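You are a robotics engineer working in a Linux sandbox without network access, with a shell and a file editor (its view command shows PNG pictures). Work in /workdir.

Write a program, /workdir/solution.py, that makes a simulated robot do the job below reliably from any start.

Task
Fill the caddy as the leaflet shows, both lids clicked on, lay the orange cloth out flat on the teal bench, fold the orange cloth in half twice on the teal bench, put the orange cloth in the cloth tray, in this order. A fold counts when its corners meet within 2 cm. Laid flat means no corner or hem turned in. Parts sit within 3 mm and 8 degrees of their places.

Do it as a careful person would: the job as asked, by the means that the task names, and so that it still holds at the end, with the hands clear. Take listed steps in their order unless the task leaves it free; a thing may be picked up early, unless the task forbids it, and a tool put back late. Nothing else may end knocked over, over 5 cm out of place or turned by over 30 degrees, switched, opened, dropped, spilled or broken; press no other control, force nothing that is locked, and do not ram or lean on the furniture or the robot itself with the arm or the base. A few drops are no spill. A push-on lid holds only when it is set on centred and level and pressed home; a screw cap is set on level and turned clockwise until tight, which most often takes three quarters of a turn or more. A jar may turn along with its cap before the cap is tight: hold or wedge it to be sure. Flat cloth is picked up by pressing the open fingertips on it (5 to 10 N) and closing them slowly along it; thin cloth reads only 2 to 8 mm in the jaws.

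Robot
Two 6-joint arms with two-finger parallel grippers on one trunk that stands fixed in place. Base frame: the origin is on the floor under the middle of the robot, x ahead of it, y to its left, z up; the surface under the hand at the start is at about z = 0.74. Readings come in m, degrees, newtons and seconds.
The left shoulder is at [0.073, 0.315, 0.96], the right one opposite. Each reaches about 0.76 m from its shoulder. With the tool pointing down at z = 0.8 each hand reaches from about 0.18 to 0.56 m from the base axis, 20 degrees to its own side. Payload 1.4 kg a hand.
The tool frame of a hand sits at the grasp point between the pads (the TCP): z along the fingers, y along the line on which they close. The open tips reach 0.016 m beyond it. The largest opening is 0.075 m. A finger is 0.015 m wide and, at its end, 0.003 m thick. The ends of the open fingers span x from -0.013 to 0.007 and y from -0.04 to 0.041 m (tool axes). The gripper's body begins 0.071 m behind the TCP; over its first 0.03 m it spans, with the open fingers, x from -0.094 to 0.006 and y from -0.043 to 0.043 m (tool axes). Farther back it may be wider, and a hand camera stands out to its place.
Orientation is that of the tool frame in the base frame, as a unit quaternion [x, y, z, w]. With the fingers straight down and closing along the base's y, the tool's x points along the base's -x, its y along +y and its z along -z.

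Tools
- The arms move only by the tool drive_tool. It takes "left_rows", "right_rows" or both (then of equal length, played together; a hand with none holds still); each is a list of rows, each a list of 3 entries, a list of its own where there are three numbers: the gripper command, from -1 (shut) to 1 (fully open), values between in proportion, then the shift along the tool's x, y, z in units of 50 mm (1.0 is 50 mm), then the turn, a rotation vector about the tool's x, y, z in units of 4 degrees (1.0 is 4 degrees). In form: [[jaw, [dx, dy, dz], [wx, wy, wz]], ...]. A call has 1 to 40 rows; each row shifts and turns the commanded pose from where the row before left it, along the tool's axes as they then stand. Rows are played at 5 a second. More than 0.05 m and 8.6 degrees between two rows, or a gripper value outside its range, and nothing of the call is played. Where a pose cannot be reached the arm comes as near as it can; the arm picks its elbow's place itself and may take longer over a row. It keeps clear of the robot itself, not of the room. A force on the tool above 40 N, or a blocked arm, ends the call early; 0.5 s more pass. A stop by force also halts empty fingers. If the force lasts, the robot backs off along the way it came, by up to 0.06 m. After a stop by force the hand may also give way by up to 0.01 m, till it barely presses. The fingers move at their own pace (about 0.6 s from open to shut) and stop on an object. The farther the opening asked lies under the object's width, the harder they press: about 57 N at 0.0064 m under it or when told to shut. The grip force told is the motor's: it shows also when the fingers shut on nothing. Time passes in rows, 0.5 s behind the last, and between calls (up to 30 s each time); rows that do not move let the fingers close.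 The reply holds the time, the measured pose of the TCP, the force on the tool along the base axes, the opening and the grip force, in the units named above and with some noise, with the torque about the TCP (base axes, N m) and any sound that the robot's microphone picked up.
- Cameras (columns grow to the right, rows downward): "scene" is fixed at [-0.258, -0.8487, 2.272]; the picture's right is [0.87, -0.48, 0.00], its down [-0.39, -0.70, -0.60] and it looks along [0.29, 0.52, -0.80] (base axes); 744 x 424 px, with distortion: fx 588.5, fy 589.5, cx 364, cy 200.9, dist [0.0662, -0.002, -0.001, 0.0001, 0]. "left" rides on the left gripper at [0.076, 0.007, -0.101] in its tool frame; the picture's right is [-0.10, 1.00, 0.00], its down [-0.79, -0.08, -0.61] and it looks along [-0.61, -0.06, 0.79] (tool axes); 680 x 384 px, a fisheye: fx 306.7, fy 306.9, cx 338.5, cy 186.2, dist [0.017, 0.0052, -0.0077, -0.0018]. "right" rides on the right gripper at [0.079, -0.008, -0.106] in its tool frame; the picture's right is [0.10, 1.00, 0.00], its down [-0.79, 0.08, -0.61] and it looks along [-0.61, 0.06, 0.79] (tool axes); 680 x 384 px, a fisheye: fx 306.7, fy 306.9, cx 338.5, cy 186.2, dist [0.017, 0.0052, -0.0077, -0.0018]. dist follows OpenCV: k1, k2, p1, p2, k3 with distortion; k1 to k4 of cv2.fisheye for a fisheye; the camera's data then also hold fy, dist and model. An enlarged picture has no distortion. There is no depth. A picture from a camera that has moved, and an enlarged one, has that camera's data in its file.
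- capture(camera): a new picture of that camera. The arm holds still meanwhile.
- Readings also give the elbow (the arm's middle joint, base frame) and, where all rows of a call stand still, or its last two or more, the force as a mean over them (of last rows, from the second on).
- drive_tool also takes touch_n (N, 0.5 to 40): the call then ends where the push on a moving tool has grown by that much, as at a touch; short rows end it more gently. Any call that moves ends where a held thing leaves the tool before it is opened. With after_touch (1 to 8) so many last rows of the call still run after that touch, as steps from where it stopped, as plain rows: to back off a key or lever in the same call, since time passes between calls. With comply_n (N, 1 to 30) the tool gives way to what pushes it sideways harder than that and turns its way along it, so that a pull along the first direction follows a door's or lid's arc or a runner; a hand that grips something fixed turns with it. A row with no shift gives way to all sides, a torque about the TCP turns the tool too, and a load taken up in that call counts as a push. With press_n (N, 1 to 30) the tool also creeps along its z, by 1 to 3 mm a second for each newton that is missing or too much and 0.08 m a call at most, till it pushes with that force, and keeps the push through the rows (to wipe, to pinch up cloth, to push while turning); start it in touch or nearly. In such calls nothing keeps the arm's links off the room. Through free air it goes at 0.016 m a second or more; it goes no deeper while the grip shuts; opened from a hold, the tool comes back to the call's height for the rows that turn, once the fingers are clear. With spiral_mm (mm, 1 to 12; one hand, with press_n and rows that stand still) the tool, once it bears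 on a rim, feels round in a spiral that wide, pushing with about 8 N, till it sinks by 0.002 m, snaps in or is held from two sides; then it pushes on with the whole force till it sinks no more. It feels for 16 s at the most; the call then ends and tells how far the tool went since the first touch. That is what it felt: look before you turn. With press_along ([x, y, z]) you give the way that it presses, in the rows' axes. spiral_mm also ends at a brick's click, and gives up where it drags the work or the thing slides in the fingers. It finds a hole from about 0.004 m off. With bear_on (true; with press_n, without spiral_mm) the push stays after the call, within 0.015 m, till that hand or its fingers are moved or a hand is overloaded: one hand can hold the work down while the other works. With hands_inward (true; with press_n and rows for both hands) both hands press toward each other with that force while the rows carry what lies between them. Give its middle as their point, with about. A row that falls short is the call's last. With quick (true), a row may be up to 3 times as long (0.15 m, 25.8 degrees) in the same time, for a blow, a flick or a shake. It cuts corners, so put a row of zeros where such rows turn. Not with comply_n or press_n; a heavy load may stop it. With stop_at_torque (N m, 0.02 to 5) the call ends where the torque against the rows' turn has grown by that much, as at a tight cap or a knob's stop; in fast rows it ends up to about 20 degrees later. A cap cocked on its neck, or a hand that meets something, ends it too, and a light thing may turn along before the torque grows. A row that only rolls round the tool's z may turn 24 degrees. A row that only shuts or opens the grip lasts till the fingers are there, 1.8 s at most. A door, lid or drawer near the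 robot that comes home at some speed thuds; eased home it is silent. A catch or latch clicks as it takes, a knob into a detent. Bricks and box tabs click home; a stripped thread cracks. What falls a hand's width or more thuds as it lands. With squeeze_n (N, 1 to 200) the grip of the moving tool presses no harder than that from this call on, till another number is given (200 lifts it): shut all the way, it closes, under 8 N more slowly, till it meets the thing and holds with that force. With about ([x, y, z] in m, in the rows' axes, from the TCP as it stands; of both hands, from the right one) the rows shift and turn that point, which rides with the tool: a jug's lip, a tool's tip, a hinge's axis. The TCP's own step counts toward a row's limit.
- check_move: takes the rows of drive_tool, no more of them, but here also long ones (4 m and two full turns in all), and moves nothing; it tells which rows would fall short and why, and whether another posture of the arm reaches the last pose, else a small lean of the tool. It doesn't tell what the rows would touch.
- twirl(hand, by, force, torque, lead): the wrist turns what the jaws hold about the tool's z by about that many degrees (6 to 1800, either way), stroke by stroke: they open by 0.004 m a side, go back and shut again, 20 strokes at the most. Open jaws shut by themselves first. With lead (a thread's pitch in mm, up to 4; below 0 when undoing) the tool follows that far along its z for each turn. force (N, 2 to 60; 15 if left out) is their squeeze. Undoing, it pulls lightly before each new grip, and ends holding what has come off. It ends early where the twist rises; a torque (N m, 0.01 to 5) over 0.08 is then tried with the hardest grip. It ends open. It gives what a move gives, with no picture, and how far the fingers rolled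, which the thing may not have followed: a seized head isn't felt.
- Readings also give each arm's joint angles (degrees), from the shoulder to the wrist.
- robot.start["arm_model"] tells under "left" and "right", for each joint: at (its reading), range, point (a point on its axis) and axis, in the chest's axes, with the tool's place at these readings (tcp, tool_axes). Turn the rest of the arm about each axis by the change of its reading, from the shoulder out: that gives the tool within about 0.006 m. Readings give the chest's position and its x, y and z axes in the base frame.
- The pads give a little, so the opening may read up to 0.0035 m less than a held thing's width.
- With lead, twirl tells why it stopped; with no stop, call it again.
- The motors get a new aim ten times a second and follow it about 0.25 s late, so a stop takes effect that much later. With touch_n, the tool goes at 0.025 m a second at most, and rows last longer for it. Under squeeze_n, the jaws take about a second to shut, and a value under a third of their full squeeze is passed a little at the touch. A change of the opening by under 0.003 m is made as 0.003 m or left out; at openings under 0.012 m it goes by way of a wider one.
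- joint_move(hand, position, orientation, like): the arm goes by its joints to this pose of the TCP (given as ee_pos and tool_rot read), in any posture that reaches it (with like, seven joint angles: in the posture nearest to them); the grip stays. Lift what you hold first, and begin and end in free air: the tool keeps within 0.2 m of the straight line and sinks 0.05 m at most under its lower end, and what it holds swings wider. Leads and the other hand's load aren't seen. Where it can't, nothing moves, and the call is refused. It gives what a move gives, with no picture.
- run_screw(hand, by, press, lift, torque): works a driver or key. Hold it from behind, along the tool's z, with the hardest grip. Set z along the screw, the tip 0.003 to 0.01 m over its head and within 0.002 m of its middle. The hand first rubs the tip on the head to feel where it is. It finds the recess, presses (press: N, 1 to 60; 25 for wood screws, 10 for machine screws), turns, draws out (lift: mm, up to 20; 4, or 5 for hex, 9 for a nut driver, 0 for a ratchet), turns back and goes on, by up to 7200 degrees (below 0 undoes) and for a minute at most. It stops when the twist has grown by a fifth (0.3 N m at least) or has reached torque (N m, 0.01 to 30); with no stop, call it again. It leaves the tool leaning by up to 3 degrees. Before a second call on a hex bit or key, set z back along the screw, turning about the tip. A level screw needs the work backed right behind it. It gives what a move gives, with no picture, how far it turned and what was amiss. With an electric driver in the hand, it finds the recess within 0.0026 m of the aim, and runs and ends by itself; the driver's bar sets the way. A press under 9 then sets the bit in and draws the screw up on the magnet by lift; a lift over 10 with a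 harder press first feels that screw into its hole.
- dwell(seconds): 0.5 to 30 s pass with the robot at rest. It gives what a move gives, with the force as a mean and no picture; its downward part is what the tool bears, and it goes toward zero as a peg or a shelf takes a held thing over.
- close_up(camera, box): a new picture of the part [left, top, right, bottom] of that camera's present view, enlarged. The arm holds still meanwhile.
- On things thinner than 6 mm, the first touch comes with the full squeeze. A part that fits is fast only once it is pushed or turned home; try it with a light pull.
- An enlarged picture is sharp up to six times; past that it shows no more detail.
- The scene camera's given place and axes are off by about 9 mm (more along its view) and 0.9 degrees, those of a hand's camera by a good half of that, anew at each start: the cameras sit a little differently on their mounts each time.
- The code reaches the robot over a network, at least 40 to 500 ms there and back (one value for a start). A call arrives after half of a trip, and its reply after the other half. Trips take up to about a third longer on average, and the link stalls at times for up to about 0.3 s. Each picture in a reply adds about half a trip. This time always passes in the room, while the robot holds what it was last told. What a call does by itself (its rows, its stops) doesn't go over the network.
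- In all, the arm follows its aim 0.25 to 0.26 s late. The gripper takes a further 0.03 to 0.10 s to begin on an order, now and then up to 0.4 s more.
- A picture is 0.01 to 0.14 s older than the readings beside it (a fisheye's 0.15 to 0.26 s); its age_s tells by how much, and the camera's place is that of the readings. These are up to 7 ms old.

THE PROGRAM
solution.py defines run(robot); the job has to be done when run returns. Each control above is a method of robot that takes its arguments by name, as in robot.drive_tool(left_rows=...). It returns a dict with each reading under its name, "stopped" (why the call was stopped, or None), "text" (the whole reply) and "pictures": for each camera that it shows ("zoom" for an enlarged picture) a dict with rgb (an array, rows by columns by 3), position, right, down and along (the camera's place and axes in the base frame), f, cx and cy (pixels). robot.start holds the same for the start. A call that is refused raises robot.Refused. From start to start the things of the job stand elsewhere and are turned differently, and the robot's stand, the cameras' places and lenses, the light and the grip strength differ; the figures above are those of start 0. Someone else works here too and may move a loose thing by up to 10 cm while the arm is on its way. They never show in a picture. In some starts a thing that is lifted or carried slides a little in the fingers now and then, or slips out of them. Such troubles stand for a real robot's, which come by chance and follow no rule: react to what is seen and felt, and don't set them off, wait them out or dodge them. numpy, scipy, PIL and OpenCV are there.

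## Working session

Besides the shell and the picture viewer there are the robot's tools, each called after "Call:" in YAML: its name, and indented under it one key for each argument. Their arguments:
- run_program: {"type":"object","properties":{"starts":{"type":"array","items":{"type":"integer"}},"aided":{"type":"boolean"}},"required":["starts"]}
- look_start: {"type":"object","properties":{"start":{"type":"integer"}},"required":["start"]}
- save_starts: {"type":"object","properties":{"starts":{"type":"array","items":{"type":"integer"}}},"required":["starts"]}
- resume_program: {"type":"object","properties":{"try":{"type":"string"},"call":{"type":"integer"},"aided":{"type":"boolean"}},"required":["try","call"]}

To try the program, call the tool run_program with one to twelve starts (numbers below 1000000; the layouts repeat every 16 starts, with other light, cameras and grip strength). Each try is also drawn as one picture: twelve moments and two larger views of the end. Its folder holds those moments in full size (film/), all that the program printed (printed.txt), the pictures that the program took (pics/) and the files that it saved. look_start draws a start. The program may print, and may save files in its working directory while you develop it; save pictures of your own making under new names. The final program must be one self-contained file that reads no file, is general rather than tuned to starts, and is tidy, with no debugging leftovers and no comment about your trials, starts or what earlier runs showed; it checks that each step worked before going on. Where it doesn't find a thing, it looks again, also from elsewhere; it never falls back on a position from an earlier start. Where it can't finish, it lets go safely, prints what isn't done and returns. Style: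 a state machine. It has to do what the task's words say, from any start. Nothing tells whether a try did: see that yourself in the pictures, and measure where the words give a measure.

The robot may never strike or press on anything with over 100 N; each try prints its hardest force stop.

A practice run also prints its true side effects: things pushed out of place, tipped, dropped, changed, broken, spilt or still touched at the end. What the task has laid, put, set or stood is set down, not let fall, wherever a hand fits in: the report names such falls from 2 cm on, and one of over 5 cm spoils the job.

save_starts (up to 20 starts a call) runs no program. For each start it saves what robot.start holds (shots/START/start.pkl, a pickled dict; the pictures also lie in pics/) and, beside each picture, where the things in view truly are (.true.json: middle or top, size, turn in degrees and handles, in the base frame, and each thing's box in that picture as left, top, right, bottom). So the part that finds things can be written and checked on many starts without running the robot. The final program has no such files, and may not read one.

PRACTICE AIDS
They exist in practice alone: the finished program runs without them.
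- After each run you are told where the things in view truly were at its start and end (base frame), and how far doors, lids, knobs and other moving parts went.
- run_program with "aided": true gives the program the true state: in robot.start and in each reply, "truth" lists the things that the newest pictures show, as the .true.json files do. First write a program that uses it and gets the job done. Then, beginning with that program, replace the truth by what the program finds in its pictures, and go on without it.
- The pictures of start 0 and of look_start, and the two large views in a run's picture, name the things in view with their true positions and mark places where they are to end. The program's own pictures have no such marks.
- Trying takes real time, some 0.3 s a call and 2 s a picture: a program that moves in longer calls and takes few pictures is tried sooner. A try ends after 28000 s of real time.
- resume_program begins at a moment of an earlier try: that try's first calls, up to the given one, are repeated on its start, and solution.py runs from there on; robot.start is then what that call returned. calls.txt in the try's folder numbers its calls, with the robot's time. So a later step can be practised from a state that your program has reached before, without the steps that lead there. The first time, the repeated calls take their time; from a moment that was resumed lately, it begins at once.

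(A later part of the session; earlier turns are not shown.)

```bash
cd /workdir/src; cat p7_cloth.py
```

```text
# --------------------------------------------------------------------- cloth

CLOTH = 0.305
UNSAG = 0.6
ZONE = Plan((0.13, -0.65), (0.8, 0.5), 0.002)
LONG_LAY = ((0.347, 0.31), (0.317, 0.28), (0.062, 0.045), (0.027, 0.033), (0.0, 0.025))
SHORT_LAY = ((0.24, 0.175, 40), (0.21, 0.14, 35), (0.15, 0.115, 25), (0.035, 0.025, 8), (0.0, 0.012, 0))
STOW = ((0.24, 0.03), (0.2, 0.045), (0.1, 0.045), (0.02, 0.025), (0, 0.016))
CORNER_DEPTHS, CORNER_OPENING = (0.031, 0.021, 0.039), 0.056
TAUT = CLOTH - 0.042
PIN_DEPTHS, PIN_HEIGHT, PIN_LEAD = (0.037, 0.045, 0.041, 0.05), 0.008, 0.014
FAN = ((-90, 0.06, 0), (-65, 0.075, 0), (-40, 0.065, 0), (-20, 0.05, 0), (0, 0.04, 0), (20, 0.035, -18), (40, 0.03, -35),
       (62, 0.024, -35))


def farthest(points, way):
    """The end of an outline in a direction."""
    return points[np.argsort(points @ towards(way))[-3:]].mean(0)


class Shape:
    """The cloth's outline from above. Its tips and sides count from the near left corner and the near side."""

    def __init__(self, outline):
        self.outline = on_bench(outline)
        self.area = cv2.contourArea(np.float32(outline))
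        quads = on_bench(list(itertools.combinations(cv2.convexHull(np.float32(outline))[:, 0].astype(float), 4)))
        tips = quads[cross(quads[:, 2] - quads[:, 0], quads[:, 3] - quads[:, 1])[:, 2].argmax()]
        self.tips = np.roll(tips, -np.argmin((tips + np.roll(tips, -1, 0))[:, 0]), 0)
        lines = []
        for i, (a, b) in enumerate(zip(self.tips, np.roll(self.tips, -1, 0))):
            length, out = norm(b - a), cross(unit(b - a), UP)
            part, bulge = (self.outline - a) @ (b - a) / length ** 2, (self.outline - a) @ out
            middle = (np.abs(part - 0.5) < 0.33) & (bulge > -0.04)
            if middle.sum() < 5:
                raise Trouble("the cloth's outline is not clear")
            slope, offset = np.polyfit(part[middle], bulge[middle], 1)
            lines.append((a + out * offset, b - a + out * slope))
        self.corners = np.array([a + u * cross(b - a, v)[2] / cross(u, v)[2]
                                 for (a, u), (b, v) in zip(lines, lines[-1:] + lines)])
        self.middles = (self.corners + np.roll(self.corners, -1, 0)) / 2
        self.lengths = norm(self.corners - np.roll(self.corners, -1, 0))
        self.centre = self.corners.mean(0)
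        self.diagonals = unit(self.corners - self.centre)
        self.spans = ((self.outline - self.centre) @ self.diagonals.T).max(0)

    def within(self, tip, depth):
        """A point that far inside a tip."""
        return tip + unit(self.outline[norm(self.outline - tip) < 0.04].mean(0) - tip) * depth

    def unevenness(self):
        """By what share the outline falls short of the whole square."""
        return max(1 - self.spans.min() / self.spans.max(), 1 - self.lengths.min() / self.lengths.max(),
                   1.01 - self.area / CLOTH ** 2)

    def tucks(self, slack=0.0):
        """Which corners of an open cloth are turned in: they fall short of where their hems meet, or end broadly."""
        ends = [self.outline[(self.outline - self.centre) @ way > span - 0.0025] for way, span in zip(self.diagonals, self.spans)]
        breadths = np.array([np.ptp(end @ cross(way, UP)) for end, way in zip(ends, self.diagonals)])
        blunt = (norm(self.corners - self.centre) - self.spans > 0.0115 + slack) | (breadths > 0.019 + 2 * slack)
        return blunt & (self.area > 0.93 * CLOTH ** 2)

    def is_near(self):
        return self.centre[0] < 0.455

    def is_narrow(self):
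        """Whether the left or the right hem is turned in."""
        return self.lengths[::2].mean() < min(self.lengths[1::2].mean(), CLOTH) - 0.014

    def is_quarter(self, slack):
        """Whether the outline is the square that two good folds leave."""
        return 0.24 - 1.5 * slack < self.area / CLOTH ** 2 < 0.275 + slack and 0.142 - slack < self.lengths.min() and self.lengths.max() < 0.163 + slack


class Cloth:
    """Spreads, folds and stows the cloth."""

    def __init__(self, hands):
        self.hands = hands
        self.both = self.left, self.right = hands.left, hands.right
        self.last_held, self.misses = None, 0

    @property
    def tray(self):
        return self.hands.survey.pose_of("tray")

    @property
    def site(self):
        """The middle of the free stretch of bench between tray and caddy."""
        return vec(np.clip(self.tray.p[0] + 0.01, 0.39, 0.43), self.tray.p[1] + 0.305, BENCH_Z)

    def _viewpoint(self, arm, target, alone):
        side, other = np.sign(arm.chain.base[1]), self.both[arm is self.left]
        for lean, distance, yaw in itertools.product((5, 10, 15, 20, 25, 30, 40), (0.44, 0.40), (55, 70, 40, 20, 0)):
            goal = self.hands.viewing(arm, target, pointing(-side * yaw, lean), distance, down=24)
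            balls = arm.balls(goal)
            room = apart(balls, other.balls(other.pose)) - 0.03 if alone else (balls[:, 1] - target[1]) * side - BALL_RADII
            if arm.comfortable(goal) and np.all(room > 0):
                return goal
        raise Trouble("there is no view of the cloth")

    @staticmethod
    def _outline(plan, pictures, z=BENCH_Z + 0.002, least=0.02):
        """The largest patch that some picture shows orange and none shows as bench or tray."""
        orange, teal, blue = (np.max([plan.view(picture, picture.colour(name), z) for picture in pictures], 0) > 0.5
                              for name in ("orange", "teal", "blue"))
        outlines = cv2.findContours(np.uint8(orange & ~teal & ~blue), cv2.RETR_EXTERNAL, cv2.CHAIN_APPROX_NONE)[0]
        outline = max(outlines, key=cv2.contourArea, default=None)
        if outline is None or cv2.contourArea(outline) * plan.cell ** 2 < least ** 2:
            raise Trouble("the cloth was not found")
        return plan.place(outline[:, 0, ::-1])

    def see(self, target):
        """The cloth's shape, from pictures with the fingers open and shut."""
        hands, arms = self.hands, self.both if target[1] > self.tray.p[1] + 0.1 else [self.right]
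        hands.travel({arm: self._viewpoint(arm, target, len(arms) == 1) for arm in arms}, 0.88, jaws=OPEN, rest=1)
        pictures = [hands.look(arm) for arm in arms]
        hands.grip(arms, 0.0)
        return Shape(self._outline(ZONE, pictures + [hands.look(arm) for arm in arms]))

    def approach(self, spots, opening):
        """Bring the fingertips close over their (point, yaw); gives the stances in which they will touch."""
        hands = self.hands
        stances = hands.stances({arm: Stance(point + UP * 0.001, yaw) for arm, (point, yaw) in spots.items()}, opening, 0.03)
        overs = hands.stances({arm: stance._replace(tip=tipped(*stance).p - tipped(*stance).R[:, 2] * 0.05)
                               for arm, stance in stances.items()}, opening)
        hands.travel({arm: tipped(*stance) for arm, stance in overs.items()}, 0.86, jaws=opening, rest=1)
        return stances

    def touch_down(self, stances, force):
        hands, goals = self.hands, {arm: tipped(*stance) for arm, stance in stances.items()}
        hovers = {arm: shifted(goal, UP * 0.012) for arm, goal in goals.items()}
        hands.straight(hovers, 0.012, rest=1)
        hands.settle(hovers, 0.0015, 2)
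        hands.straight(goals, 0.004)
        hands.push({arm: -force * UP for arm in stances})

    def pinch(self, stances, force=6):
        """Press the open fingertips on the cloth and close them along it."""
        self.touch_down(stances, force)
        self.shut(stances, int(max(arm.jaw for arm in stances) / 0.005) + 1, force)

    def shut(self, arms, rows, force):
        """Close the fingers to the end, although the cloth may shift in them and stop the call."""
        hands = self.hands
        for _ in range(5):
            if hands.grip(arms, 0.0, rows) and hands.grip(arms, 0.0, 2):
                break
            loose, rows = [arm for arm in arms if arm.name in (hands.reply["stopped"] or "")], 4
            if loose:
                hands.push({arm: -force * UP for arm in loose})
        self.check_hold(arms)

    @staticmethod
    def check_hold(arms):
        if any(not 0.0008 < arm.width < 0.02 for arm in arms):
            raise Trouble("the cloth is not in the fingers")

    def rise(self, arms, height=0.07):
        self.hands.sweep({arm: [arm.stance._replace(tip=arm.stance.tip + UP * height)] for arm in arms})

    def release(self, arms, opening=0.04):
        self.hands.grip(arms, opening, 4)
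        self.rise(arms)

    def line(self):
        """The middle, the heading and the length of the line from the right fingertips to the left."""
        left, right = (arm.stance.tip for arm in self.both)
        return (left + right) / 2, heading(left - right), norm(left - right)

    def swing(self, stops, length, step=0.015):
        """Carry the line between the hands through stops: (its middle, its heading, the two hands' yaws, their roll)."""
        self.hands.sweep({arm: [Stance(middle + towards(way) * length * side, yaws[i], 0, roll) for middle, way, yaws, roll in stops]
                          for i, (arm, side) in enumerate(zip(self.both, (0.5, -0.5)))}, step, rest=1)
        self.check_hold(self.both)

    def hoist(self, top, way, yaws, roll, length):
        """Lift the cloth off the bench, then turn it in the air."""
        middle, first, _ = self.line()
        held, spin = np.array([arm.stance.yaw for arm in self.both]), np.degrees(wrapped(np.radians(way - first)))
        aloft = vec((middle + top)[:2] / 2, top[2] - 0.25 * (top[2] - BENCH_Z))
        self.swing([(middle + UP * 0.05, first, held, 0.2 * roll), (aloft, first, held, 0.7 * roll)]
                   + [(top, first + spin * part, held + (yaws - held) * part, roll) for part in (1 / 3, 2 / 3, 1)], length, 0.02)

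    def _hem_holds(self, shape):
        """Ways to hold one side by its ends, the best first: a long one with whole corners, not held last, that needs little turning."""
        options = []
        for side, away in itertools.product(range(4), (False, True)):
            ends, mirror = shape.tips[[(side + away) % 4, (side + 1 - away) % 4]], -1 if away else 1
            spin = np.degrees(wrapped(np.radians(90 - heading(ends[0] - ends[1]))))
            spots = {arm: (shape.within(end, CORNER_DEPTHS[self.misses % 3]), yaw * mirror - spin / 2)
                     for arm, end, yaw in zip(self.both, ends, (-45, 45))}
            if abs(spin) < 100:
                length = min(norm(ends[0] - ends[1]), CLOTH - 0.005)
                cost = (0.0002 if shape.is_narrow() else 0.0006) * abs(spin) - length + 0.12 * (side == self.last_held)
                cost += 0.13 * shape.tucks()[[side, (side + 1) % 4]].any()
                options.append((cost + 0.005 * (side == 1) + 0.002 * away, side, spots, spin, away))
        return sorted(options, key=lambda option: option[0])

    def spread(self, shape):
        """Take up one side by its ends, stretch it, and lay the cloth down by drawing it over the bench."""
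        for _, side, spots, spin, away in self._hem_holds(shape):
            with suppress(Trouble):
                stances = self.approach(spots, CORNER_OPENING)
                break
        else:
            raise Trouble("there is no way to take up the cloth")
        self.last_held, self.misses = side, self.misses + 1
        self.pinch(stances)
        self.last_held, self.misses, mirror = (2, 0, -1) if away else (0, 0, 1)
        yaws = np.clip([arm.stance.yaw + spin for arm in self.both], -100, 100)
        top, easy, length = self.site + UP * 0.32, np.array([-30.0, 30.0]) * mirror, self.line()[2]
        self.hoist(top, 90, easy, 0, length)
        while length < TAUT and length - self.line()[2] < 0.01:
            length = min(length + 0.024, TAUT)
            self.swing([(top, 90, easy, 0)], length, 0.02)
        middle = vec(0.475, self.site[1:]) if away else self.site
        self.swing([(middle + vec((back - 0.137) * mirror, 0, height), 90, easy if height > 0.1 else yaws, 0)
                    for back, height in LONG_LAY], self.line()[2])
        self.release(self.both)
        return middle

    def drag(self, shape, away):
        """Press on the far or the near corners and pull them along and apart: what is turned under behind unrolls."""
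        hands, leading, trailing = self.hands, *([[3, 2], [0, 1]][::1 if away else -1])
        spots = [shape.within(tip, 0.022) for tip in shape.tips[leading]]
        spots[1] += (spots[0] - spots[1]) * np.interp(self.tray.p[1] + 0.135, [spots[1][1], spots[0][1]], [0, 1])
        veer = 2 * (shape.spans[trailing] - 0.5 * shape.spans[leading]) @ [1, -1]
        middle = vec(0.63 if away else 0.285, self.site[1] + (np.clip(veer, -0.015, 0) if away else np.clip(veer, 0, 0.04)), BENCH_Z)
        half = min(norm(spots[0] - spots[1]) + 0.04, CLOTH - 0.022) / 2
        stances = self.approach({arm: (spot, hands.bearing(arm, spot)) for arm, spot in zip(self.both, spots)}, 0.0)
        self.touch_down(stances, 3)
        hands.sweep({arm: [stances[arm]._replace(tip=middle + vec(0, side, 0.001), lean=0)]
                     for arm, side in zip(self.both, (half, -half))}, 0.012, press=3, rest=1)
        self.rise(self.both, 0.05)
        return middle + vec(-0.135 if away else 0.135, 0, 0)

    def shake_out(self, shape):
        """Hang a packet from its top corner with one hand, and lay it down on the bench."""
        hands, spot = self.hands, shape.within(farthest(shape.outline, 45), 0.05)
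        arm, other = self.both if spot[1] > max(self.tray.p[1] + 0.15, -0.03) else self.both[::-1]
        hands.park(other)
        self.pinch(self.approach({arm: (spot, hands.bearing(arm, spot))}, 0.04))
        held = arm.stance
        hands.sweep({arm: [held._replace(tip=held.tip + UP * 0.15), Stance(self.site + vec(0.1, 0, 0.34), held.yaw)]}, 0.02, rest=1)
        self.put_down()

    def check_flaps(self, arm, outward, slack):
        """Make sure that a pinch has taken no more than a pleat of the hem, and has left both corners out."""
        picture, tip = self.hands.look(arm), on_bench(arm.stance.tip)
        for side in (-90, 90):
            near = tip + towards(outward + side) * 0.138 + towards(outward) * 0.014
            outline = on_bench(self._outline(Plan(near[:2] - 0.06, near[:2] + 0.06, 0.001), [picture]))
            if arm.width > 0.0045 or (farthest(outline, outward + side / 2) - tip) @ towards(outward + side) < 0.123 - slack:
                raise Trouble("the cloth has bunched at the fingers")

    def fold_once(self, shape, slack):
        """Hang the cloth from the ends of its middle line and lay it down double. The right hand keeps its hold."""
        ends = shape.middles[[3, 1]] - unit(shape.middles[2] - shape.middles[0]) * 0.001
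        ends += unit(ends[::-1] - ends) * 0.012
        self.left.strictness = self.right.strictness = 4
        stances = self.approach({arm: (end, heading(ends[1] - ends[0])) for arm, end in zip(self.both, ends)}, 0.05)
        self.pinch({arm: stance._replace(roll=-UNSAG) for arm, stance in stances.items()})
        self.left.strictness = self.right.strictness = 1
        for arm, outward in zip(self.both, (ends[0] - ends[1], ends[1] - ends[0])):
            self.check_flaps(arm, heading(outward), slack)
        yaws, length = np.array([-90, -90]), self.line()[2] + 0.003
        crease = vec(0.335, self.site[1:])
        stops = [(crease + vec(back, 0, height), 90, yaws, roll) for back, height, roll in SHORT_LAY]
        self.hoist(*stops[0], length)
        self.swing(stops[1:], length, 0.012)
        middle, _, length = self.line()
        self.release([self.left])
        return on_bench(middle), length / 2

    def lead(self, held):
        """Move the held end of the crease exactly to a place just over the lower half."""
        hands, right = self.hands, self.right
        goal = tipped(*hands.stances({right: Stance(held, 82, 0, FAN[-1][2])}, 0.0)[right])
        hands.straight({right: goal}, 0.008, rest=1)
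        hands.settle({right: goal}, 0.0015, 3, vec(0, 0, TIP))
        self.check_hold([right])

    def _overhead(self, target):
        """A pose of the left hand that looks steeply down on a point and leaves the right one room to go on."""
        left, right = self.both
        others = right.balls(stacked([right.pose, tipped(*right.stance._replace(tip=right.stance.tip + [-0.06, 0.03, 0], yaw=82))]))
        for slant, distance, yaw, roll in itertools.product((0, 6, 12, 20, 30), (0.36, 0.42), (-90, -60, -115), (25, 10, 40)):
            goal = self.hands.viewing(left, target, pointing(yaw, slant - 20, roll), distance, 20, -roll)
            if left.comfortable(goal) and apart(left.balls(goal), others).min() > 0.03:
                return goal
        raise Trouble("there is no view of the cloth's corners")

    def fold_twice(self, pivot, radius):
        """Turn the right half over like a fan, until its free corner comes to lie on that of the left half."""
        hands, left, right, near = self.hands, self.left, self.right, pivot + vec(0.138, CLOTH / 2, 0)
        plan = Plan(near[:2] - [0.07, 0.13], near[:2] + [0.11, 0.06], 0.001)
        hands.park(left)
        right.strictness = 3
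        hands.sweep({right: [Stance(pivot + towards(way) * np.sqrt((radius - 0.005) ** 2 - height ** 2) + UP * height, way, 0, roll)
                             for way, height, roll in FAN]}, 0.01, rest=1)
        self.check_hold([right])
        hands.travel({left: self._overhead(near + vec(0.015, -0.025, 0))}, jaws=OPEN, rest=1)
        outline = on_bench(self._outline(plan, [hands.look(left)], BENCH_Z + 0.006))
        under = farthest(outline[norm(outline - near) < 0.035], 45)
        if norm(under - near) > 0.025:
            raise Trouble("the first fold is askew")
        self.lead(pivot + towards(78) * radius + UP * FAN[-1][1])
        for short in (0.011, 0.0):
            outline = on_bench(self._outline(plan, [hands.look(left)], BENCH_Z + 0.007))
            beyond = outline[outline[:, 0] > under[0] + 0.004]
            if not len(beyond):
                break
            miss = under + vec(short, 0.003 - 0.8 * short, 0) - farthest(beyond, 40)
            if norm(miss) > 0.04 + 3 * short:
                raise Trouble("the upper half of the cloth has not turned over cleanly")
            held = on_bench(right.stance.tip) + vec(miss[0], miss[1] + 0.8 * miss[0], FAN[-1][1])
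            self.lead(vec(held[0], pivot[1] + np.clip(held[1] - pivot[1], radius - 0.02, radius + 0.016), held[2]))
        self.release([right])
        right.strictness = 1
        hands.park(left)
        hands.park(right)
        return (pivot + under) / 2

    def draw_top(self, packet):
        """The top layer lags behind the others. Slide it on with a fingertip until its corner just shows beyond them."""
        hands, left, corner = self.hands, self.left, packet.corners[3]
        out = unit(corner - packet.corners[2])
        window = Plan(corner[:2] - 0.028, corner[:2] + [0.015, 0.04], 0.0005)
        hands.park(self.right)
        self.touch_down(self.approach({left: (corner - out * 0.05 + cross(UP, out) * 0.028 + UP * 0.008, -36)}, 0.0), 2)
        start, hems = left.stance.tip, []
        for stroke in range(15):
            if not hands.go_on(left, out * (0.004 if stroke else 0.012), 0.003):
                break
            slid = (left.stance.tip - start) @ out
            if slid > 0.0045:
                outline = self._outline(window, [hands.look(left)], BENCH_Z + 0.008, 0.005)
                hems.append(farthest(on_bench(outline), heading(out)) @ out)
                if hems[-1] > hems[0] + 0.0025 or slid > 0.036:
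                    break
        self.rise([left], 0.05)

    def find_tray(self):
        """Look at the tray again, in case it has been moved."""
        hands = self.hands
        goal = hands.fixture_view(self.right, self.tray.p, *VIEWS[0])
        if goal is not None:
            hands.travel({self.right: goal}, 0.9, jaws=OPEN, rest=1)
            hands.survey.loosen("tray", 0.2)
            hands.look(self.right, fixtures=["tray"], search=True)

    def take_packet(self, packet, attempt):
        """Pin the packet with one finger while the other, tilted down on the bench, pushes the last crease up to it."""
        hands, right = self.hands, self.right
        hands.park(self.left)
        self.find_tray()
        side = int(np.argmin(packet.middles[:, 1]))
        out = heading(cross(packet.corners[(side + 1) % 4] - packet.corners[side], UP)) % 360
        depth = PIN_DEPTHS[attempt % len(PIN_DEPTHS)]
        spot, openings = packet.middles[side] - towards(out) * depth, np.linspace(depth + 0.016, 0, 12)
        right.strictness = 4
        stance = self.approach({right: (spot + towards(out) * openings[0] / 2, out - 270)}, openings[0])[right]
        right.strictness = 1
        steps = np.minimum(PIN_HEIGHT, 0.3 * openings)
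        rolls = np.degrees(np.arcsin(PIN_HEIGHT / np.maximum(openings, PIN_HEIGHT / 0.3)))
        leads = np.minimum(np.arange(12) / 2, 1) * PIN_LEAD
        first, *rest = (stance._replace(tip=spot + towards(out) * (opening / 2 - lead) + UP * (step / 2 + 0.001), roll=roll)
                        for opening, step, roll, lead in zip(openings, steps, rolls, leads))
        self.touch_down({right: first}, 4)
        hands.follow({right: [right.joints_for(tipped(*stance)) for stance in rest]}, openings[1:], press=4)
        self.shut([right], 2, 4)
        if right.width < 0.0075 - 0.0015 * attempt:
            raise Trouble("not all layers are in the fingers")

    def stow(self):
        """Draw the held packet over the rim into the tray."""
        right, way = self.right, 270 + np.degrees(wrapped(4 * turn_of(self.tray.R)[2]) / 4)
        held, end = right.stance, self.tray.p + towards(way) * 0.062
        stops = [Stance(end - towards(way) * back + UP * height, way - 270, 0, 10) for back, height in STOW
                 if back <= max((end - held.tip) @ towards(way), 0)]
        self.hands.sweep({right: [held._replace(tip=held.tip + UP * 0.015)] + stops}, 0.012, rest=1)
        self.check_hold([right])
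        self.release([right], 0.03)

    def in_tray(self, packet):
        return np.abs(to_local(self.tray, packet.outline)[:, :2]).max() < FIXTURES["tray"].half[0] - 0.004

    def put_down(self):
        """Lay what the hands still hold on the bench, and let go."""
        hands = self.hands
        self.left.strictness = self.right.strictness = 1
        holders = [arm for arm in self.both if arm.laden and arm.stance.tip[2] > BENCH_Z + 0.05]
        with suppress(Trouble):
            if len(holders) == 1:
                hands.park(self.both[holders[0] is self.left])
            if holders:
                middle = np.mean([arm.stance.tip for arm in holders], 0)
                hands.sweep({arm: [Stance(self.site + vec(back - 0.11, arm.stance.tip[1] - middle[1], height), arm.stance.yaw)
                                   for back, height in LONG_LAY if height < middle[2] - BENCH_Z] for arm in holders})
        for arm in self.both:
            hands.regain(arm)
        hands.grip(self.both, 0.04, 4)
        for arm in sorted(self.both, key=lambda arm: -arm.pose.p[2]):
            with suppress(Trouble):
                hands.park(arm)
```

Call:
run_program:
  starts: [112,114,116,120,124,127,128,130,132,136,140,143]
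  aided: true

```text
start 112: the program ran to its end; ended at 595 s after 274 calls; force stops 0; side effects: none; picture: runs/106_start112/film.png
truly, at the start (base frame, m): blue pump dispenser middle [0.301, 0.291, 0.777], turned 115.0 degrees; white swab tube middle [0.367, 0.352, 0.779], turned 116.0 degrees; yellow cleaner dropper middle [0.385, 0.423, 0.785], turned -160.0 degrees; red dust blower middle [0.371, 0.285, 0.79], turned 88.0 degrees; steel dispenser lid middle [0.235, 0.328, 0.747], turned -95.0 degrees; green tube lid middle [0.36, 0.19, 0.747], turned -172.0 degrees; orange cloth middle [0.378, -0.047, 0.756], its own corners [[0.403, -0.012, 0.741], [0.451, -0.062, 0.741], [0.28, -0.117, 0.741], [0.263, 0.033, 0.743]], 31% lying open; teal bench top [0.49, 0.1, 0.74], turned -90.0 degrees; cloth tray top [0.385, -0.3, 0.744], turned -90.0 degrees; cleaning caddy middle [0.485, 0.36, 0.753], turned -90.0 degrees; leaflet middle [0.657, 0.419, 0.873], turned -84.0 degrees; cloth tray middle [0.385, -0.3, 0.752], turned -90.0 degrees
truly, at the end (base frame, m): blue pump dispenser middle [0.301, 0.291, 0.777], turned 115.0 degrees; white swab tube middle [0.367, 0.352, 0.779], turned 116.0 degrees; yellow cleaner dropper middle [0.385, 0.423, 0.785], turned -160.0 degrees; red dust blower middle [0.371, 0.285, 0.79], turned 88.0 degrees; steel dispenser lid middle [0.235, 0.328, 0.747], turned -95.0 degrees; green tube lid middle [0.357, 0.199, 0.747], turned 167.0 degrees; orange cloth middle [0.384, -0.294, 0.748], its own corners [[0.462, -0.221, 0.746], [0.465, -0.22, 0.753], [0.428, -0.231, 0.772], [0.466, -0.246, 0.745]], 26% lying open; teal bench top [0.49, 0.1, 0.74], turned -90.0 degrees; cloth tray top [0.385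, -0.3, 0.744], turned -90.0 degrees; cloth tray middle [0.385, -0.3, 0.752], turned -90.0 degrees; cleaning caddy middle [0.485, 0.36, 0.753], turned -90.0 degrees; leaflet middle [0.657, 0.419, 0.873], turned -84.0 degrees
fold_once: the cloth has bunched at the fingers
The job is done.

start 114: the program ran to its end; ended at 621 s after 258 calls; force stops 0; side effects: none; picture: runs/106_start114/film.png
truly, at the start (base frame, m): blue pump dispenser middle [0.413, 0.322, 0.777], turned -68.0 degrees; white swab tube middle [0.389, 0.248, 0.779], turned -22.0 degrees; yellow cleaner dropper middle [0.452, 0.469, 0.785], turned -152.0 degrees; red dust blower middle [0.48, 0.157, 0.79], turned -32.0 degrees; steel dispenser lid middle [0.352, 0.42, 0.747], turned -159.0 degrees; green tube lid middle [0.309, 0.345, 0.747], turned 142.0 degrees; orange cloth middle [0.433, -0.058, 0.758], its own corners [[0.456, -0.034, 0.741], [0.484, -0.102, 0.741], [0.317, -0.062, 0.741], [0.383, 0.083, 0.742]], 31% lying open; teal bench top [0.54, 0.05, 0.74], turned -90.0 degrees; cloth tray top [0.435, -0.35, 0.744], turned -90.0 degrees; cleaning caddy middle [0.535, 0.31, 0.753], turned -90.0 degrees; leaflet middle [0.71, 0.327, 0.873], turned -91.0 degrees; cloth tray middle [0.435, -0.35, 0.752], turned -90.0 degrees
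truly, at the end (base frame, m): blue pump dispenser middle [0.413, 0.322, 0.777], turned -68.0 degrees; white swab tube middle [0.389, 0.248, 0.779], turned -22.0 degrees; yellow cleaner dropper middle [0.452, 0.469, 0.785], turned -152.0 degrees; red dust blower middle [0.48, 0.157, 0.79], turned -32.0 degrees; steel dispenser lid middle [0.352, 0.42, 0.747], turned -159.0 degrees; green tube lid middle [0.309, 0.345, 0.747], turned 142.0 degrees; orange cloth middle [0.444, -0.356, 0.747], its own corners [[0.52, -0.283, 0.75], [0.521, -0.28, 0.752], [0.519, -0.285, 0.751], [0.516, -0.289, 0.752]], 26% lying open; teal bench top [0.54, 0.05, 0.74], turned -90.0 degrees; cloth tray top [0.435, -0.35, 0.744], turned -90.0 degrees; cloth tray middle [0.435, -0.35, 0.752], turned -90.0 degrees; cleaning caddy middle [0.535, 0.31, 0.753], turned -90.0 degrees
The job is done.

start 116: the program ran to its end; ended at 935 s after 471 calls; force stops 0; side effects: none; picture: runs/106_start116/film.png
truly, at the start (base frame, m): blue pump dispenser middle [0.353, 0.221, 0.777], turned -99.0 degrees; white swab tube middle [0.337, 0.405, 0.779], turned -62.0 degrees; yellow cleaner dropper middle [0.336, 0.497, 0.785], turned -129.0 degrees; red dust blower middle [0.235, 0.38, 0.79], turned -4.0 degrees; steel dispenser lid middle [0.251, 0.295, 0.747], turned -146.0 degrees; green tube lid middle [0.488, 0.452, 0.747], turned 153.0 degrees; orange cloth middle [0.409, -0.073, 0.757], its own corners [[0.433, -0.067, 0.741], [0.447, -0.13, 0.74], [0.293, -0.056, 0.741], [0.367, 0.072, 0.742]], 31% lying open; teal bench top [0.49, 0.05, 0.74], turned -90.0 degrees; cloth tray top [0.385, -0.35, 0.744], turned -90.0 degrees; cleaning caddy middle [0.485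, 0.31, 0.753], turned -90.0 degrees; cloth tray middle [0.385, -0.35, 0.752], turned -90.0 degrees
truly, at the end (base frame, m): blue pump dispenser middle [0.353, 0.221, 0.777], turned -99.0 degrees; white swab tube middle [0.337, 0.405, 0.779], turned -62.0 degrees; yellow cleaner dropper middle [0.336, 0.497, 0.785], turned -129.0 degrees; red dust blower middle [0.235, 0.38, 0.79], turned -4.0 degrees; steel dispenser lid middle [0.251, 0.295, 0.747], turned -146.0 degrees; green tube lid middle [0.488, 0.452, 0.747], turned 153.0 degrees; orange cloth middle [0.38, -0.371, 0.747], its own corners [[0.448, -0.29, 0.745], [0.445, -0.29, 0.746], [0.44, -0.288, 0.747], [0.444, -0.291, 0.748]], 26% lying open; teal bench top [0.49, 0.05, 0.74], turned -90.0 degrees; cloth tray top [0.385, -0.35, 0.744], turned -90.0 degrees; cloth tray middle [0.385, -0.35, 0.752], turned -90.0 degrees; cleaning caddy middle [0.485, 0.31, 0.753], turned -90.0 degrees; leaflet middle [0.649, 0.373, 0.873], turned -93.0 degrees
fold_once: the cloth has bunched at the fingers
fold_once: the cloth has bunched at the fingers
fold_once: the cloth has bunched at the fingers
take_packet: not all layers are in the fingers
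take_packet: not all layers are in the fingers
The job is done.

start 120: the program ran to its end; ended at 446 s after 209 calls; force stops 0; side effects: none; picture: runs/106_start120/film.png
truly, at the start (base frame, m): blue pump dispenser middle [0.388, 0.235, 0.777], turned -68.0 degrees; white swab tube middle [0.254, 0.307, 0.779], turned 134.0 degrees; yellow cleaner dropper middle [0.346, 0.366, 0.785], turned -122.0 degrees; red dust blower middle [0.467, 0.152, 0.79], turned 127.0 degrees; steel dispenser lid middle [0.299, 0.154, 0.747], turned 71.0 degrees; green tube lid middle [0.482, 0.479, 0.747], turned 112.0 degrees; orange cloth middle [0.379, -0.032, 0.758], its own corners [[0.409, -0.001, 0.741], [0.431, -0.084, 0.74], [0.26, -0.059, 0.741], [0.309, 0.101, 0.743]], 31% lying open; teal bench top [0.49, 0.05, 0.74], turned -90.0 degrees; cloth tray top [0.385, -0.35, 0.744], turned -90.0 degrees; cleaning caddy middle [0.485, 0.31, 0.753], turned -90.0 degrees; cloth tray middle [0.385, -0.35, 0.752], turned -90.0 degrees; leaflet middle [0.674, 0.42, 0.873], turned -92.0 degrees
truly, at the end (base frame, m): blue pump dispenser middle [0.388, 0.235, 0.777], turned -68.0 degrees; white swab tube middle [0.254, 0.307, 0.779], turned 134.0 degrees; yellow cleaner dropper middle [0.346, 0.366, 0.785], turned -122.0 degrees; red dust blower middle [0.467, 0.152, 0.79], turned 129.0 degrees; steel dispenser lid middle [0.299, 0.154, 0.747], turned 71.0 degrees; green tube lid middle [0.482, 0.479, 0.747], turned 112.0 degrees; orange cloth middle [0.391, -0.354, 0.747], its own corners [[0.466, -0.277, 0.747], [0.465, -0.287, 0.75], [0.468, -0.282, 0.752], [0.466, -0.279, 0.745]], 27% lying open; teal bench top [0.49, 0.05, 0.74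], turned -90.0 degrees; cloth tray top [0.385, -0.35, 0.744], turned -90.0 degrees; cloth tray middle [0.385, -0.35, 0.752], turned -90.0 degrees; cleaning caddy middle [0.485, 0.31, 0.753], turned -90.0 degrees; leaflet middle [0.674, 0.42, 0.873], turned -92.0 degrees
The job is done.

start 124: the program ran to its end; ended at 619 s after 285 calls; force stops 0; side effects: none; picture: runs/106_start124/film.png
truly, at the start (base frame, m): blue pump dispenser middle [0.287, 0.403, 0.777], turned 1.0 degrees; white swab tube middle [0.476, 0.091, 0.779], turned -144.0 degrees; yellow cleaner dropper middle [0.287, 0.254, 0.785], turned 0.0 degrees; red dust blower middle [0.446, 0.199, 0.79], turned -69.0 degrees; steel dispenser lid middle [0.358, 0.328, 0.747], turned -155.0 degrees; green tube lid middle [0.465, 0.405, 0.747], turned 152.0 degrees; orange cloth middle [0.415, -0.126, 0.756], its own corners [[0.437, -0.106, 0.749], [0.487, -0.173, 0.74], [0.288, -0.174, 0.741], [0.343, 0.011, 0.742]], 33% lying open; teal bench top [0.54, 0.0, 0.74], turned -90.0 degrees; cloth tray top [0.435, -0.4, 0.744], turned -90.0 degrees; cleaning caddy middle [0.535, 0.26, 0.753], turned -90.0 degrees; cloth tray middle [0.435, -0.4, 0.752], turned -90.0 degrees; leaflet middle [0.693, 0.371, 0.873], turned -91.0 degrees
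truly, at the end (base frame, m): blue pump dispenser middle [0.287, 0.403, 0.777], turned 1.0 degrees; yellow cleaner dropper middle [0.287, 0.254, 0.785], turned 0.0 degrees; red dust blower middle [0.446, 0.199, 0.79], turned -69.0 degrees; steel dispenser lid middle [0.358, 0.328, 0.747], turned -155.0 degrees; green tube lid middle [0.465, 0.405, 0.747], turned 152.0 degrees; orange cloth middle [0.489, -0.092, 0.744], its own corners [[0.35, 0.075, 0.743], [0.648, 0.059, 0.743], [0.641, -0.254, 0.744], [0.325, -0.241, 0.741]], 98% lying open; teal bench top [0.54, 0.0, 0.74], turned -90.0 degrees; cloth tray top [0.435, -0.4, 0.744], turned -90.0 degrees; cloth tray middle [0.435, -0.4, 0.752], turned -90.0 degrees; cleaning caddy middle [0.535, 0.26, 0.753], turned -90.0 degrees
fold_once: the cloth has bunched at the fingers

start 127: the program ran to its end; ended at 474 s after 225 calls; force stops 0; side effects: none; picture: runs/106_start127/film.png
truly, at the start (base frame, m): blue pump dispenser middle [0.392, 0.356, 0.777], turned -26.0 degrees; white swab tube middle [0.351, 0.418, 0.779], turned 91.0 degrees; yellow cleaner dropper middle [0.483, 0.571, 0.785], turned 5.0 degrees; red dust blower middle [0.448, 0.204, 0.79], turned -113.0 degrees; steel dispenser lid middle [0.279, 0.338, 0.747], turned -62.0 degrees; green tube lid middle [0.328, 0.493, 0.747], turned 177.0 degrees; orange cloth middle [0.458, -0.008, 0.756], its own corners [[0.499, 0.055, 0.741], [0.535, -0.02, 0.741], [0.359, -0.071, 0.741], [0.341, 0.103, 0.743]], 34% lying open; teal bench top [0.49, 0.1, 0.74], turned -90.0 degrees; cloth tray top [0.385, -0.3, 0.744], turned -90.0 degrees; cleaning caddy middle [0.485, 0.36, 0.753], turned -90.0 degrees; cloth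 tray middle [0.385, -0.3, 0.752], turned -90.0 degrees; leaflet middle [0.68, 0.434, 0.873], turned -91.0 degrees
truly, at the end (base frame, m): blue pump dispenser middle [0.392, 0.356, 0.777], turned -26.0 degrees; white swab tube middle [0.351, 0.418, 0.779], turned 91.0 degrees; yellow cleaner dropper middle [0.483, 0.571, 0.785], turned 5.0 degrees; red dust blower middle [0.448, 0.204, 0.79], turned -113.0 degrees; steel dispenser lid middle [0.279, 0.338, 0.747], turned -62.0 degrees; green tube lid middle [0.328, 0.493, 0.747], turned 177.0 degrees; orange cloth middle [0.385, -0.302, 0.747], its own corners [[0.454, -0.22, 0.745], [0.453, -0.221, 0.746], [0.451, -0.218, 0.748], [0.458, -0.232, 0.752]], 26% lying open; teal bench top [0.49, 0.1, 0.74], turned -90.0 degrees; cloth tray top [0.385, -0.3, 0.744], turned -90.0 degrees; cloth tray middle [0.385, -0.3, 0.752], turned -90.0 degrees; cleaning caddy middle [0.485, 0.36, 0.753], turned -90.0 degrees; leaflet middle [0.68, 0.434, 0.873], turned -91.0 degrees
inspect_cloth: a move was stopped: stopped in row 11 (left hand): the arm was blocked (arm near the other arm); the commanded pose is now the measured one
The job is done.

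start 128: the program ran to its end; ended at 774 s after 296 calls; force stops 1, the hardest at 40 N; side effects: none; picture: runs/106_start128/film.png
truly, at the start (base frame, m): blue pump dispenser middle [0.301, 0.291, 0.777], turned 115.0 degrees; white swab tube middle [0.367, 0.352, 0.779], turned 116.0 degrees; yellow cleaner dropper middle [0.385, 0.423, 0.785], turned -160.0 degrees; red dust blower middle [0.371, 0.285, 0.79], turned 88.0 degrees; steel dispenser lid middle [0.235, 0.328, 0.747], turned -95.0 degrees; green tube lid middle [0.36, 0.19, 0.747], turned -172.0 degrees; orange cloth middle [0.378, -0.047, 0.756], its own corners [[0.403, -0.012, 0.741], [0.451, -0.062, 0.741], [0.28, -0.117, 0.741], [0.263, 0.033, 0.743]], 31% lying open; teal bench top [0.49, 0.1, 0.74], turned -90.0 degrees; cloth tray top [0.385, -0.3, 0.744], turned -90.0 degrees; cleaning caddy middle [0.485, 0.36, 0.753], turned -90.0 degrees; cloth tray middle [0.385, -0.3, 0.752], turned -90.0 degrees; leaflet middle [0.657, 0.419, 0.873], turned -84.0 degrees
truly, at the end (base frame, m): blue pump dispenser middle [0.301, 0.291, 0.777], turned 115.0 degrees; white swab tube middle [0.367, 0.352, 0.779], turned 116.0 degrees; yellow cleaner dropper middle [0.385, 0.423, 0.785], turned -160.0 degrees; red dust blower middle [0.371, 0.285, 0.79], turned 88.0 degrees; steel dispenser lid middle [0.235, 0.328, 0.747], turned -95.0 degrees; green tube lid middle [0.327, 0.212, 0.753], turned 139.0 degrees; orange cloth middle [0.49, 0.015, 0.747], its own corners [[0.412, -0.121, 0.757], [0.337, 0.15, 0.741], [0.6, 0.135, 0.745], [0.624, -0.118, 0.741]], 75% lying open; teal bench top [0.49, 0.1, 0.74], turned -90.0 degrees; cloth tray top [0.385, -0.3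, 0.744], turned -90.0 degrees; cleaning caddy middle [0.485, 0.36, 0.753], turned -90.0 degrees; leaflet middle [0.657, 0.419, 0.873], turned -84.0 degrees; cloth tray middle [0.385, -0.3, 0.752], turned -90.0 degrees
spread_cloth: the cloth is not in the fingers
spread_cloth: the cloth is not in the fingers
spread_cloth: the cloth is not in the fingers

start 130: the program ran to its end; ended at 595 s after 306 calls; force stops 0; side effects: none; picture: runs/106_start130/film.png
truly, at the start (base frame, m): blue pump dispenser middle [0.413, 0.322, 0.777], turned -68.0 degrees; white swab tube middle [0.389, 0.248, 0.779], turned -22.0 degrees; yellow cleaner dropper middle [0.452, 0.469, 0.785], turned -152.0 degrees; red dust blower middle [0.48, 0.157, 0.79], turned -32.0 degrees; steel dispenser lid middle [0.352, 0.42, 0.747], turned -159.0 degrees; green tube lid middle [0.309, 0.345, 0.747], turned 142.0 degrees; orange cloth middle [0.433, -0.058, 0.758], its own corners [[0.456, -0.034, 0.741], [0.484, -0.102, 0.741], [0.317, -0.062, 0.741], [0.383, 0.083, 0.742]], 31% lying open; teal bench top [0.54, 0.05, 0.74], turned -90.0 degrees; cloth tray top [0.435, -0.35, 0.744], turned -90.0 degrees; cleaning caddy middle [0.535, 0.31, 0.753], turned -90.0 degrees; cloth tray middle [0.435, -0.35, 0.752], turned -90.0 degrees
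truly, at the end (base frame, m): blue pump dispenser middle [0.413, 0.322, 0.777], turned -68.0 degrees; white swab tube middle [0.389, 0.248, 0.779], turned -22.0 degrees; yellow cleaner dropper middle [0.452, 0.469, 0.785], turned -152.0 degrees; red dust blower middle [0.48, 0.157, 0.79], turned -32.0 degrees; steel dispenser lid middle [0.352, 0.42, 0.747], turned -159.0 degrees; green tube lid middle [0.309, 0.345, 0.747], turned 142.0 degrees; orange cloth middle [0.445, -0.043, 0.743], its own corners [[0.304, 0.114, 0.744], [0.579, 0.116, 0.741], [0.587, -0.2, 0.741], [0.309, -0.203, 0.742]], 89% lying open; teal bench top [0.54, 0.05, 0.74], turned -90.0 degrees; cloth tray top [0.435, -0.35, 0.744], turned -90.0 degrees; cloth tray middle [0.435, -0.35, 0.752], turned -90.0 degrees; cleaning caddy middle [0.535, 0.31, 0.753], turned -90.0 degrees
fold_once: the cloth has bunched at the fingers
fold_once: the cloth has bunched at the fingers
fold_once: the cloth has bunched at the fingers
fold_once: the cloth has bunched at the fingers

start 132: the program ran to its end; ended at 704 s after 336 calls; force stops 0; side effects: none; picture: runs/106_start132/film.png
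truly, at the start (base frame, m): blue pump dispenser middle [0.353, 0.221, 0.777], turned -99.0 degrees; white swab tube middle [0.337, 0.405, 0.779], turned -62.0 degrees; yellow cleaner dropper middle [0.336, 0.497, 0.785], turned -129.0 degrees; red dust blower middle [0.235, 0.38, 0.79], turned -4.0 degrees; steel dispenser lid middle [0.251, 0.295, 0.747], turned -146.0 degrees; green tube lid middle [0.488, 0.452, 0.747], turned 153.0 degrees; orange cloth middle [0.409, -0.073, 0.757], its own corners [[0.433, -0.067, 0.741], [0.447, -0.13, 0.74], [0.293, -0.056, 0.741], [0.367, 0.072, 0.742]], 31% lying open; teal bench top [0.49, 0.05, 0.74], turned -90.0 degrees; cloth tray top [0.385, -0.35, 0.744], turned -90.0 degrees; cloth tray middle [0.385, -0.35, 0.752], turned -90.0 degrees; cleaning caddy middle [0.485, 0.31, 0.753], turned -90.0 degrees
truly, at the end (base frame, m): blue pump dispenser middle [0.353, 0.221, 0.777], turned -99.0 degrees; white swab tube middle [0.337, 0.405, 0.779], turned -62.0 degrees; yellow cleaner dropper middle [0.336, 0.497, 0.785], turned -129.0 degrees; red dust blower middle [0.235, 0.38, 0.79], turned -4.0 degrees; steel dispenser lid middle [0.251, 0.295, 0.747], turned -146.0 degrees; green tube lid middle [0.488, 0.452, 0.747], turned 153.0 degrees; orange cloth middle [0.381, -0.351, 0.747], its own corners [[0.447, -0.268, 0.747], [0.45, -0.28, 0.748], [0.446, -0.271, 0.745], [0.443, -0.27, 0.746]], 26% lying open; teal bench top [0.49, 0.05, 0.74], turned -90.0 degrees; cloth tray top [0.385, -0.35, 0.744], turned -90.0 degrees; cloth tray middle [0.385, -0.35, 0.752], turned -90.0 degrees; cleaning caddy middle [0.485, 0.31, 0.753], turned -90.0 degrees; leaflet middle [0.649, 0.372, 0.873], turned -93.0 degrees
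fold_once: the cloth has bunched at the fingers
fold_once: the cloth has bunched at the fingers
The job is done.

start 136: the program ran to its end; ended at 557 s after 215 calls; force stops 0; side effects: none; picture: runs/106_start136/film.png
truly, at the start (base frame, m): blue pump dispenser middle [0.388, 0.235, 0.777], turned -68.0 degrees; white swab tube middle [0.254, 0.307, 0.779], turned 134.0 degrees; yellow cleaner dropper middle [0.346, 0.366, 0.785], turned -122.0 degrees; red dust blower middle [0.467, 0.152, 0.79], turned 127.0 degrees; steel dispenser lid middle [0.299, 0.154, 0.747], turned 71.0 degrees; green tube lid middle [0.482, 0.479, 0.747], turned 112.0 degrees; orange cloth middle [0.379, -0.032, 0.758], its own corners [[0.409, -0.001, 0.741], [0.431, -0.084, 0.74], [0.26, -0.059, 0.741], [0.309, 0.101, 0.743]], 31% lying open; teal bench top [0.49, 0.05, 0.74], turned -90.0 degrees; cloth tray top [0.385, -0.35, 0.744], turned -90.0 degrees; cleaning caddy middle [0.485, 0.31, 0.753], turned -90.0 degrees; leaflet middle [0.674, 0.42, 0.873], turned -92.0 degrees; cloth tray middle [0.385, -0.35, 0.752], turned -90.0 degrees
truly, at the end (base frame, m): blue pump dispenser middle [0.388, 0.235, 0.777], turned -68.0 degrees; white swab tube middle [0.254, 0.307, 0.779], turned 134.0 degrees; yellow cleaner dropper middle [0.346, 0.366, 0.785], turned -122.0 degrees; red dust blower middle [0.467, 0.152, 0.79], turned 127.0 degrees; steel dispenser lid middle [0.299, 0.154, 0.747], turned 71.0 degrees; green tube lid middle [0.482, 0.479, 0.747], turned 112.0 degrees; orange cloth middle [0.389, -0.354, 0.747], its own corners [[0.464, -0.286, 0.755], [0.467, -0.28, 0.746], [0.462, -0.279, 0.746], [0.466, -0.287, 0.746]],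 26% lying open; teal bench top [0.49, 0.05, 0.74], turned -90.0 degrees; cloth tray top [0.385, -0.35, 0.744], turned -90.0 degrees; cloth tray middle [0.385, -0.35, 0.752], turned -90.0 degrees; cleaning caddy middle [0.485, 0.31, 0.753], turned -90.0 degrees; leaflet middle [0.674, 0.42, 0.873], turned -92.0 degrees
The job is done.

start 140: the program ran to its end; ended at 439 s after 199 calls; force stops 0; side effects: none; picture: runs/106_start140/film.png
truly, at the start (base frame, m): blue pump dispenser middle [0.287, 0.403, 0.777], turned 1.0 degrees; white swab tube middle [0.476, 0.091, 0.779], turned -144.0 degrees; yellow cleaner dropper middle [0.287, 0.254, 0.785], turned 0.0 degrees; red dust blower middle [0.446, 0.199, 0.79], turned -69.0 degrees; steel dispenser lid middle [0.358, 0.328, 0.747], turned -155.0 degrees; green tube lid middle [0.465, 0.405, 0.747], turned 152.0 degrees; orange cloth middle [0.415, -0.126, 0.756], its own corners [[0.437, -0.106, 0.749], [0.487, -0.173, 0.74], [0.288, -0.174, 0.741], [0.343, 0.011, 0.742]], 33% lying open; teal bench top [0.54, 0.0, 0.74], turned -90.0 degrees; cloth tray top [0.435, -0.4, 0.744], turned -90.0 degrees; cleaning caddy middle [0.535, 0.26, 0.753], turned -90.0 degrees; cloth tray middle [0.435, -0.4, 0.752], turned -90.0 degrees
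truly, at the end (base frame, m): blue pump dispenser middle [0.287, 0.403, 0.777], turned 1.0 degrees; white swab tube middle [0.476, 0.091, 0.779], turned -144.0 degrees; yellow cleaner dropper middle [0.287, 0.254, 0.785], turned 0.0 degrees; red dust blower middle [0.446, 0.199, 0.79], turned -69.0 degrees; steel dispenser lid middle [0.358, 0.328, 0.747], turned -155.0 degrees; green tube lid middle [0.465, 0.405, 0.747], turned 152.0 degrees; orange cloth middle [0.432, -0.407, 0.747], its own corners [[0.49, -0.316, 0.75], [0.493, -0.336, 0.755], [0.494, -0.324, 0.748], [0.493, -0.321, 0.749]], 26% lying open; teal bench top [0.54, 0.0, 0.74], turned -90.0 degrees; cloth tray top [0.435, -0.4, 0.744], turned -90.0 degrees; cloth tray middle [0.435, -0.4, 0.752], turned -90.0 degrees; cleaning caddy middle [0.535, 0.26, 0.753], turned -90.0 degrees; leaflet middle [0.693, 0.371, 0.873], turned -91.0 degrees
The job is done.

start 143: the program ran to its end; ended at 542 s after 207 calls; force stops 0; side effects: none; picture: runs/106_start143/film.png
truly, at the start (base frame, m): blue pump dispenser middle [0.392, 0.356, 0.777], turned -26.0 degrees; white swab tube middle [0.351, 0.418, 0.779], turned 91.0 degrees; yellow cleaner dropper middle [0.483, 0.571, 0.785], turned 5.0 degrees; red dust blower middle [0.448, 0.204, 0.79], turned -113.0 degrees; steel dispenser lid middle [0.279, 0.338, 0.747], turned -62.0 degrees; green tube lid middle [0.328, 0.493, 0.747], turned 177.0 degrees; orange cloth middle [0.458, -0.008, 0.756], its own corners [[0.499, 0.055, 0.741], [0.535, -0.02, 0.741], [0.359, -0.071, 0.741], [0.341, 0.103, 0.743]], 34% lying open; teal bench top [0.49, 0.1, 0.74], turned -90.0 degrees; cloth tray top [0.385, -0.3, 0.744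], turned -90.0 degrees; cleaning caddy middle [0.485, 0.36, 0.753], turned -90.0 degrees; cloth tray middle [0.385, -0.3, 0.752], turned -90.0 degrees; leaflet middle [0.68, 0.434, 0.873], turned -91.0 degrees
truly, at the end (base frame, m): blue pump dispenser middle [0.392, 0.356, 0.777], turned -26.0 degrees; white swab tube middle [0.351, 0.418, 0.779], turned 91.0 degrees; yellow cleaner dropper middle [0.483, 0.571, 0.785], turned 5.0 degrees; red dust blower middle [0.448, 0.204, 0.79], turned -113.0 degrees; steel dispenser lid middle [0.279, 0.338, 0.747], turned -62.0 degrees; green tube lid middle [0.328, 0.493, 0.747], turned 177.0 degrees; orange cloth middle [0.387, -0.305, 0.747], its own corners [[0.462, -0.23, 0.746], [0.459, -0.234, 0.752], [0.46, -0.233, 0.754], [0.465, -0.231, 0.745]], 26% lying open; teal bench top [0.49, 0.1, 0.74], turned -90.0 degrees; cloth tray top [0.385, -0.3, 0.744], turned -90.0 degrees; cloth tray middle [0.385, -0.3, 0.752], turned -90.0 degrees; cleaning caddy middle [0.485, 0.36, 0.753], turned -90.0 degrees; leaflet middle [0.68, 0.434, 0.873], turned -91.0 degrees
The job is done.
```

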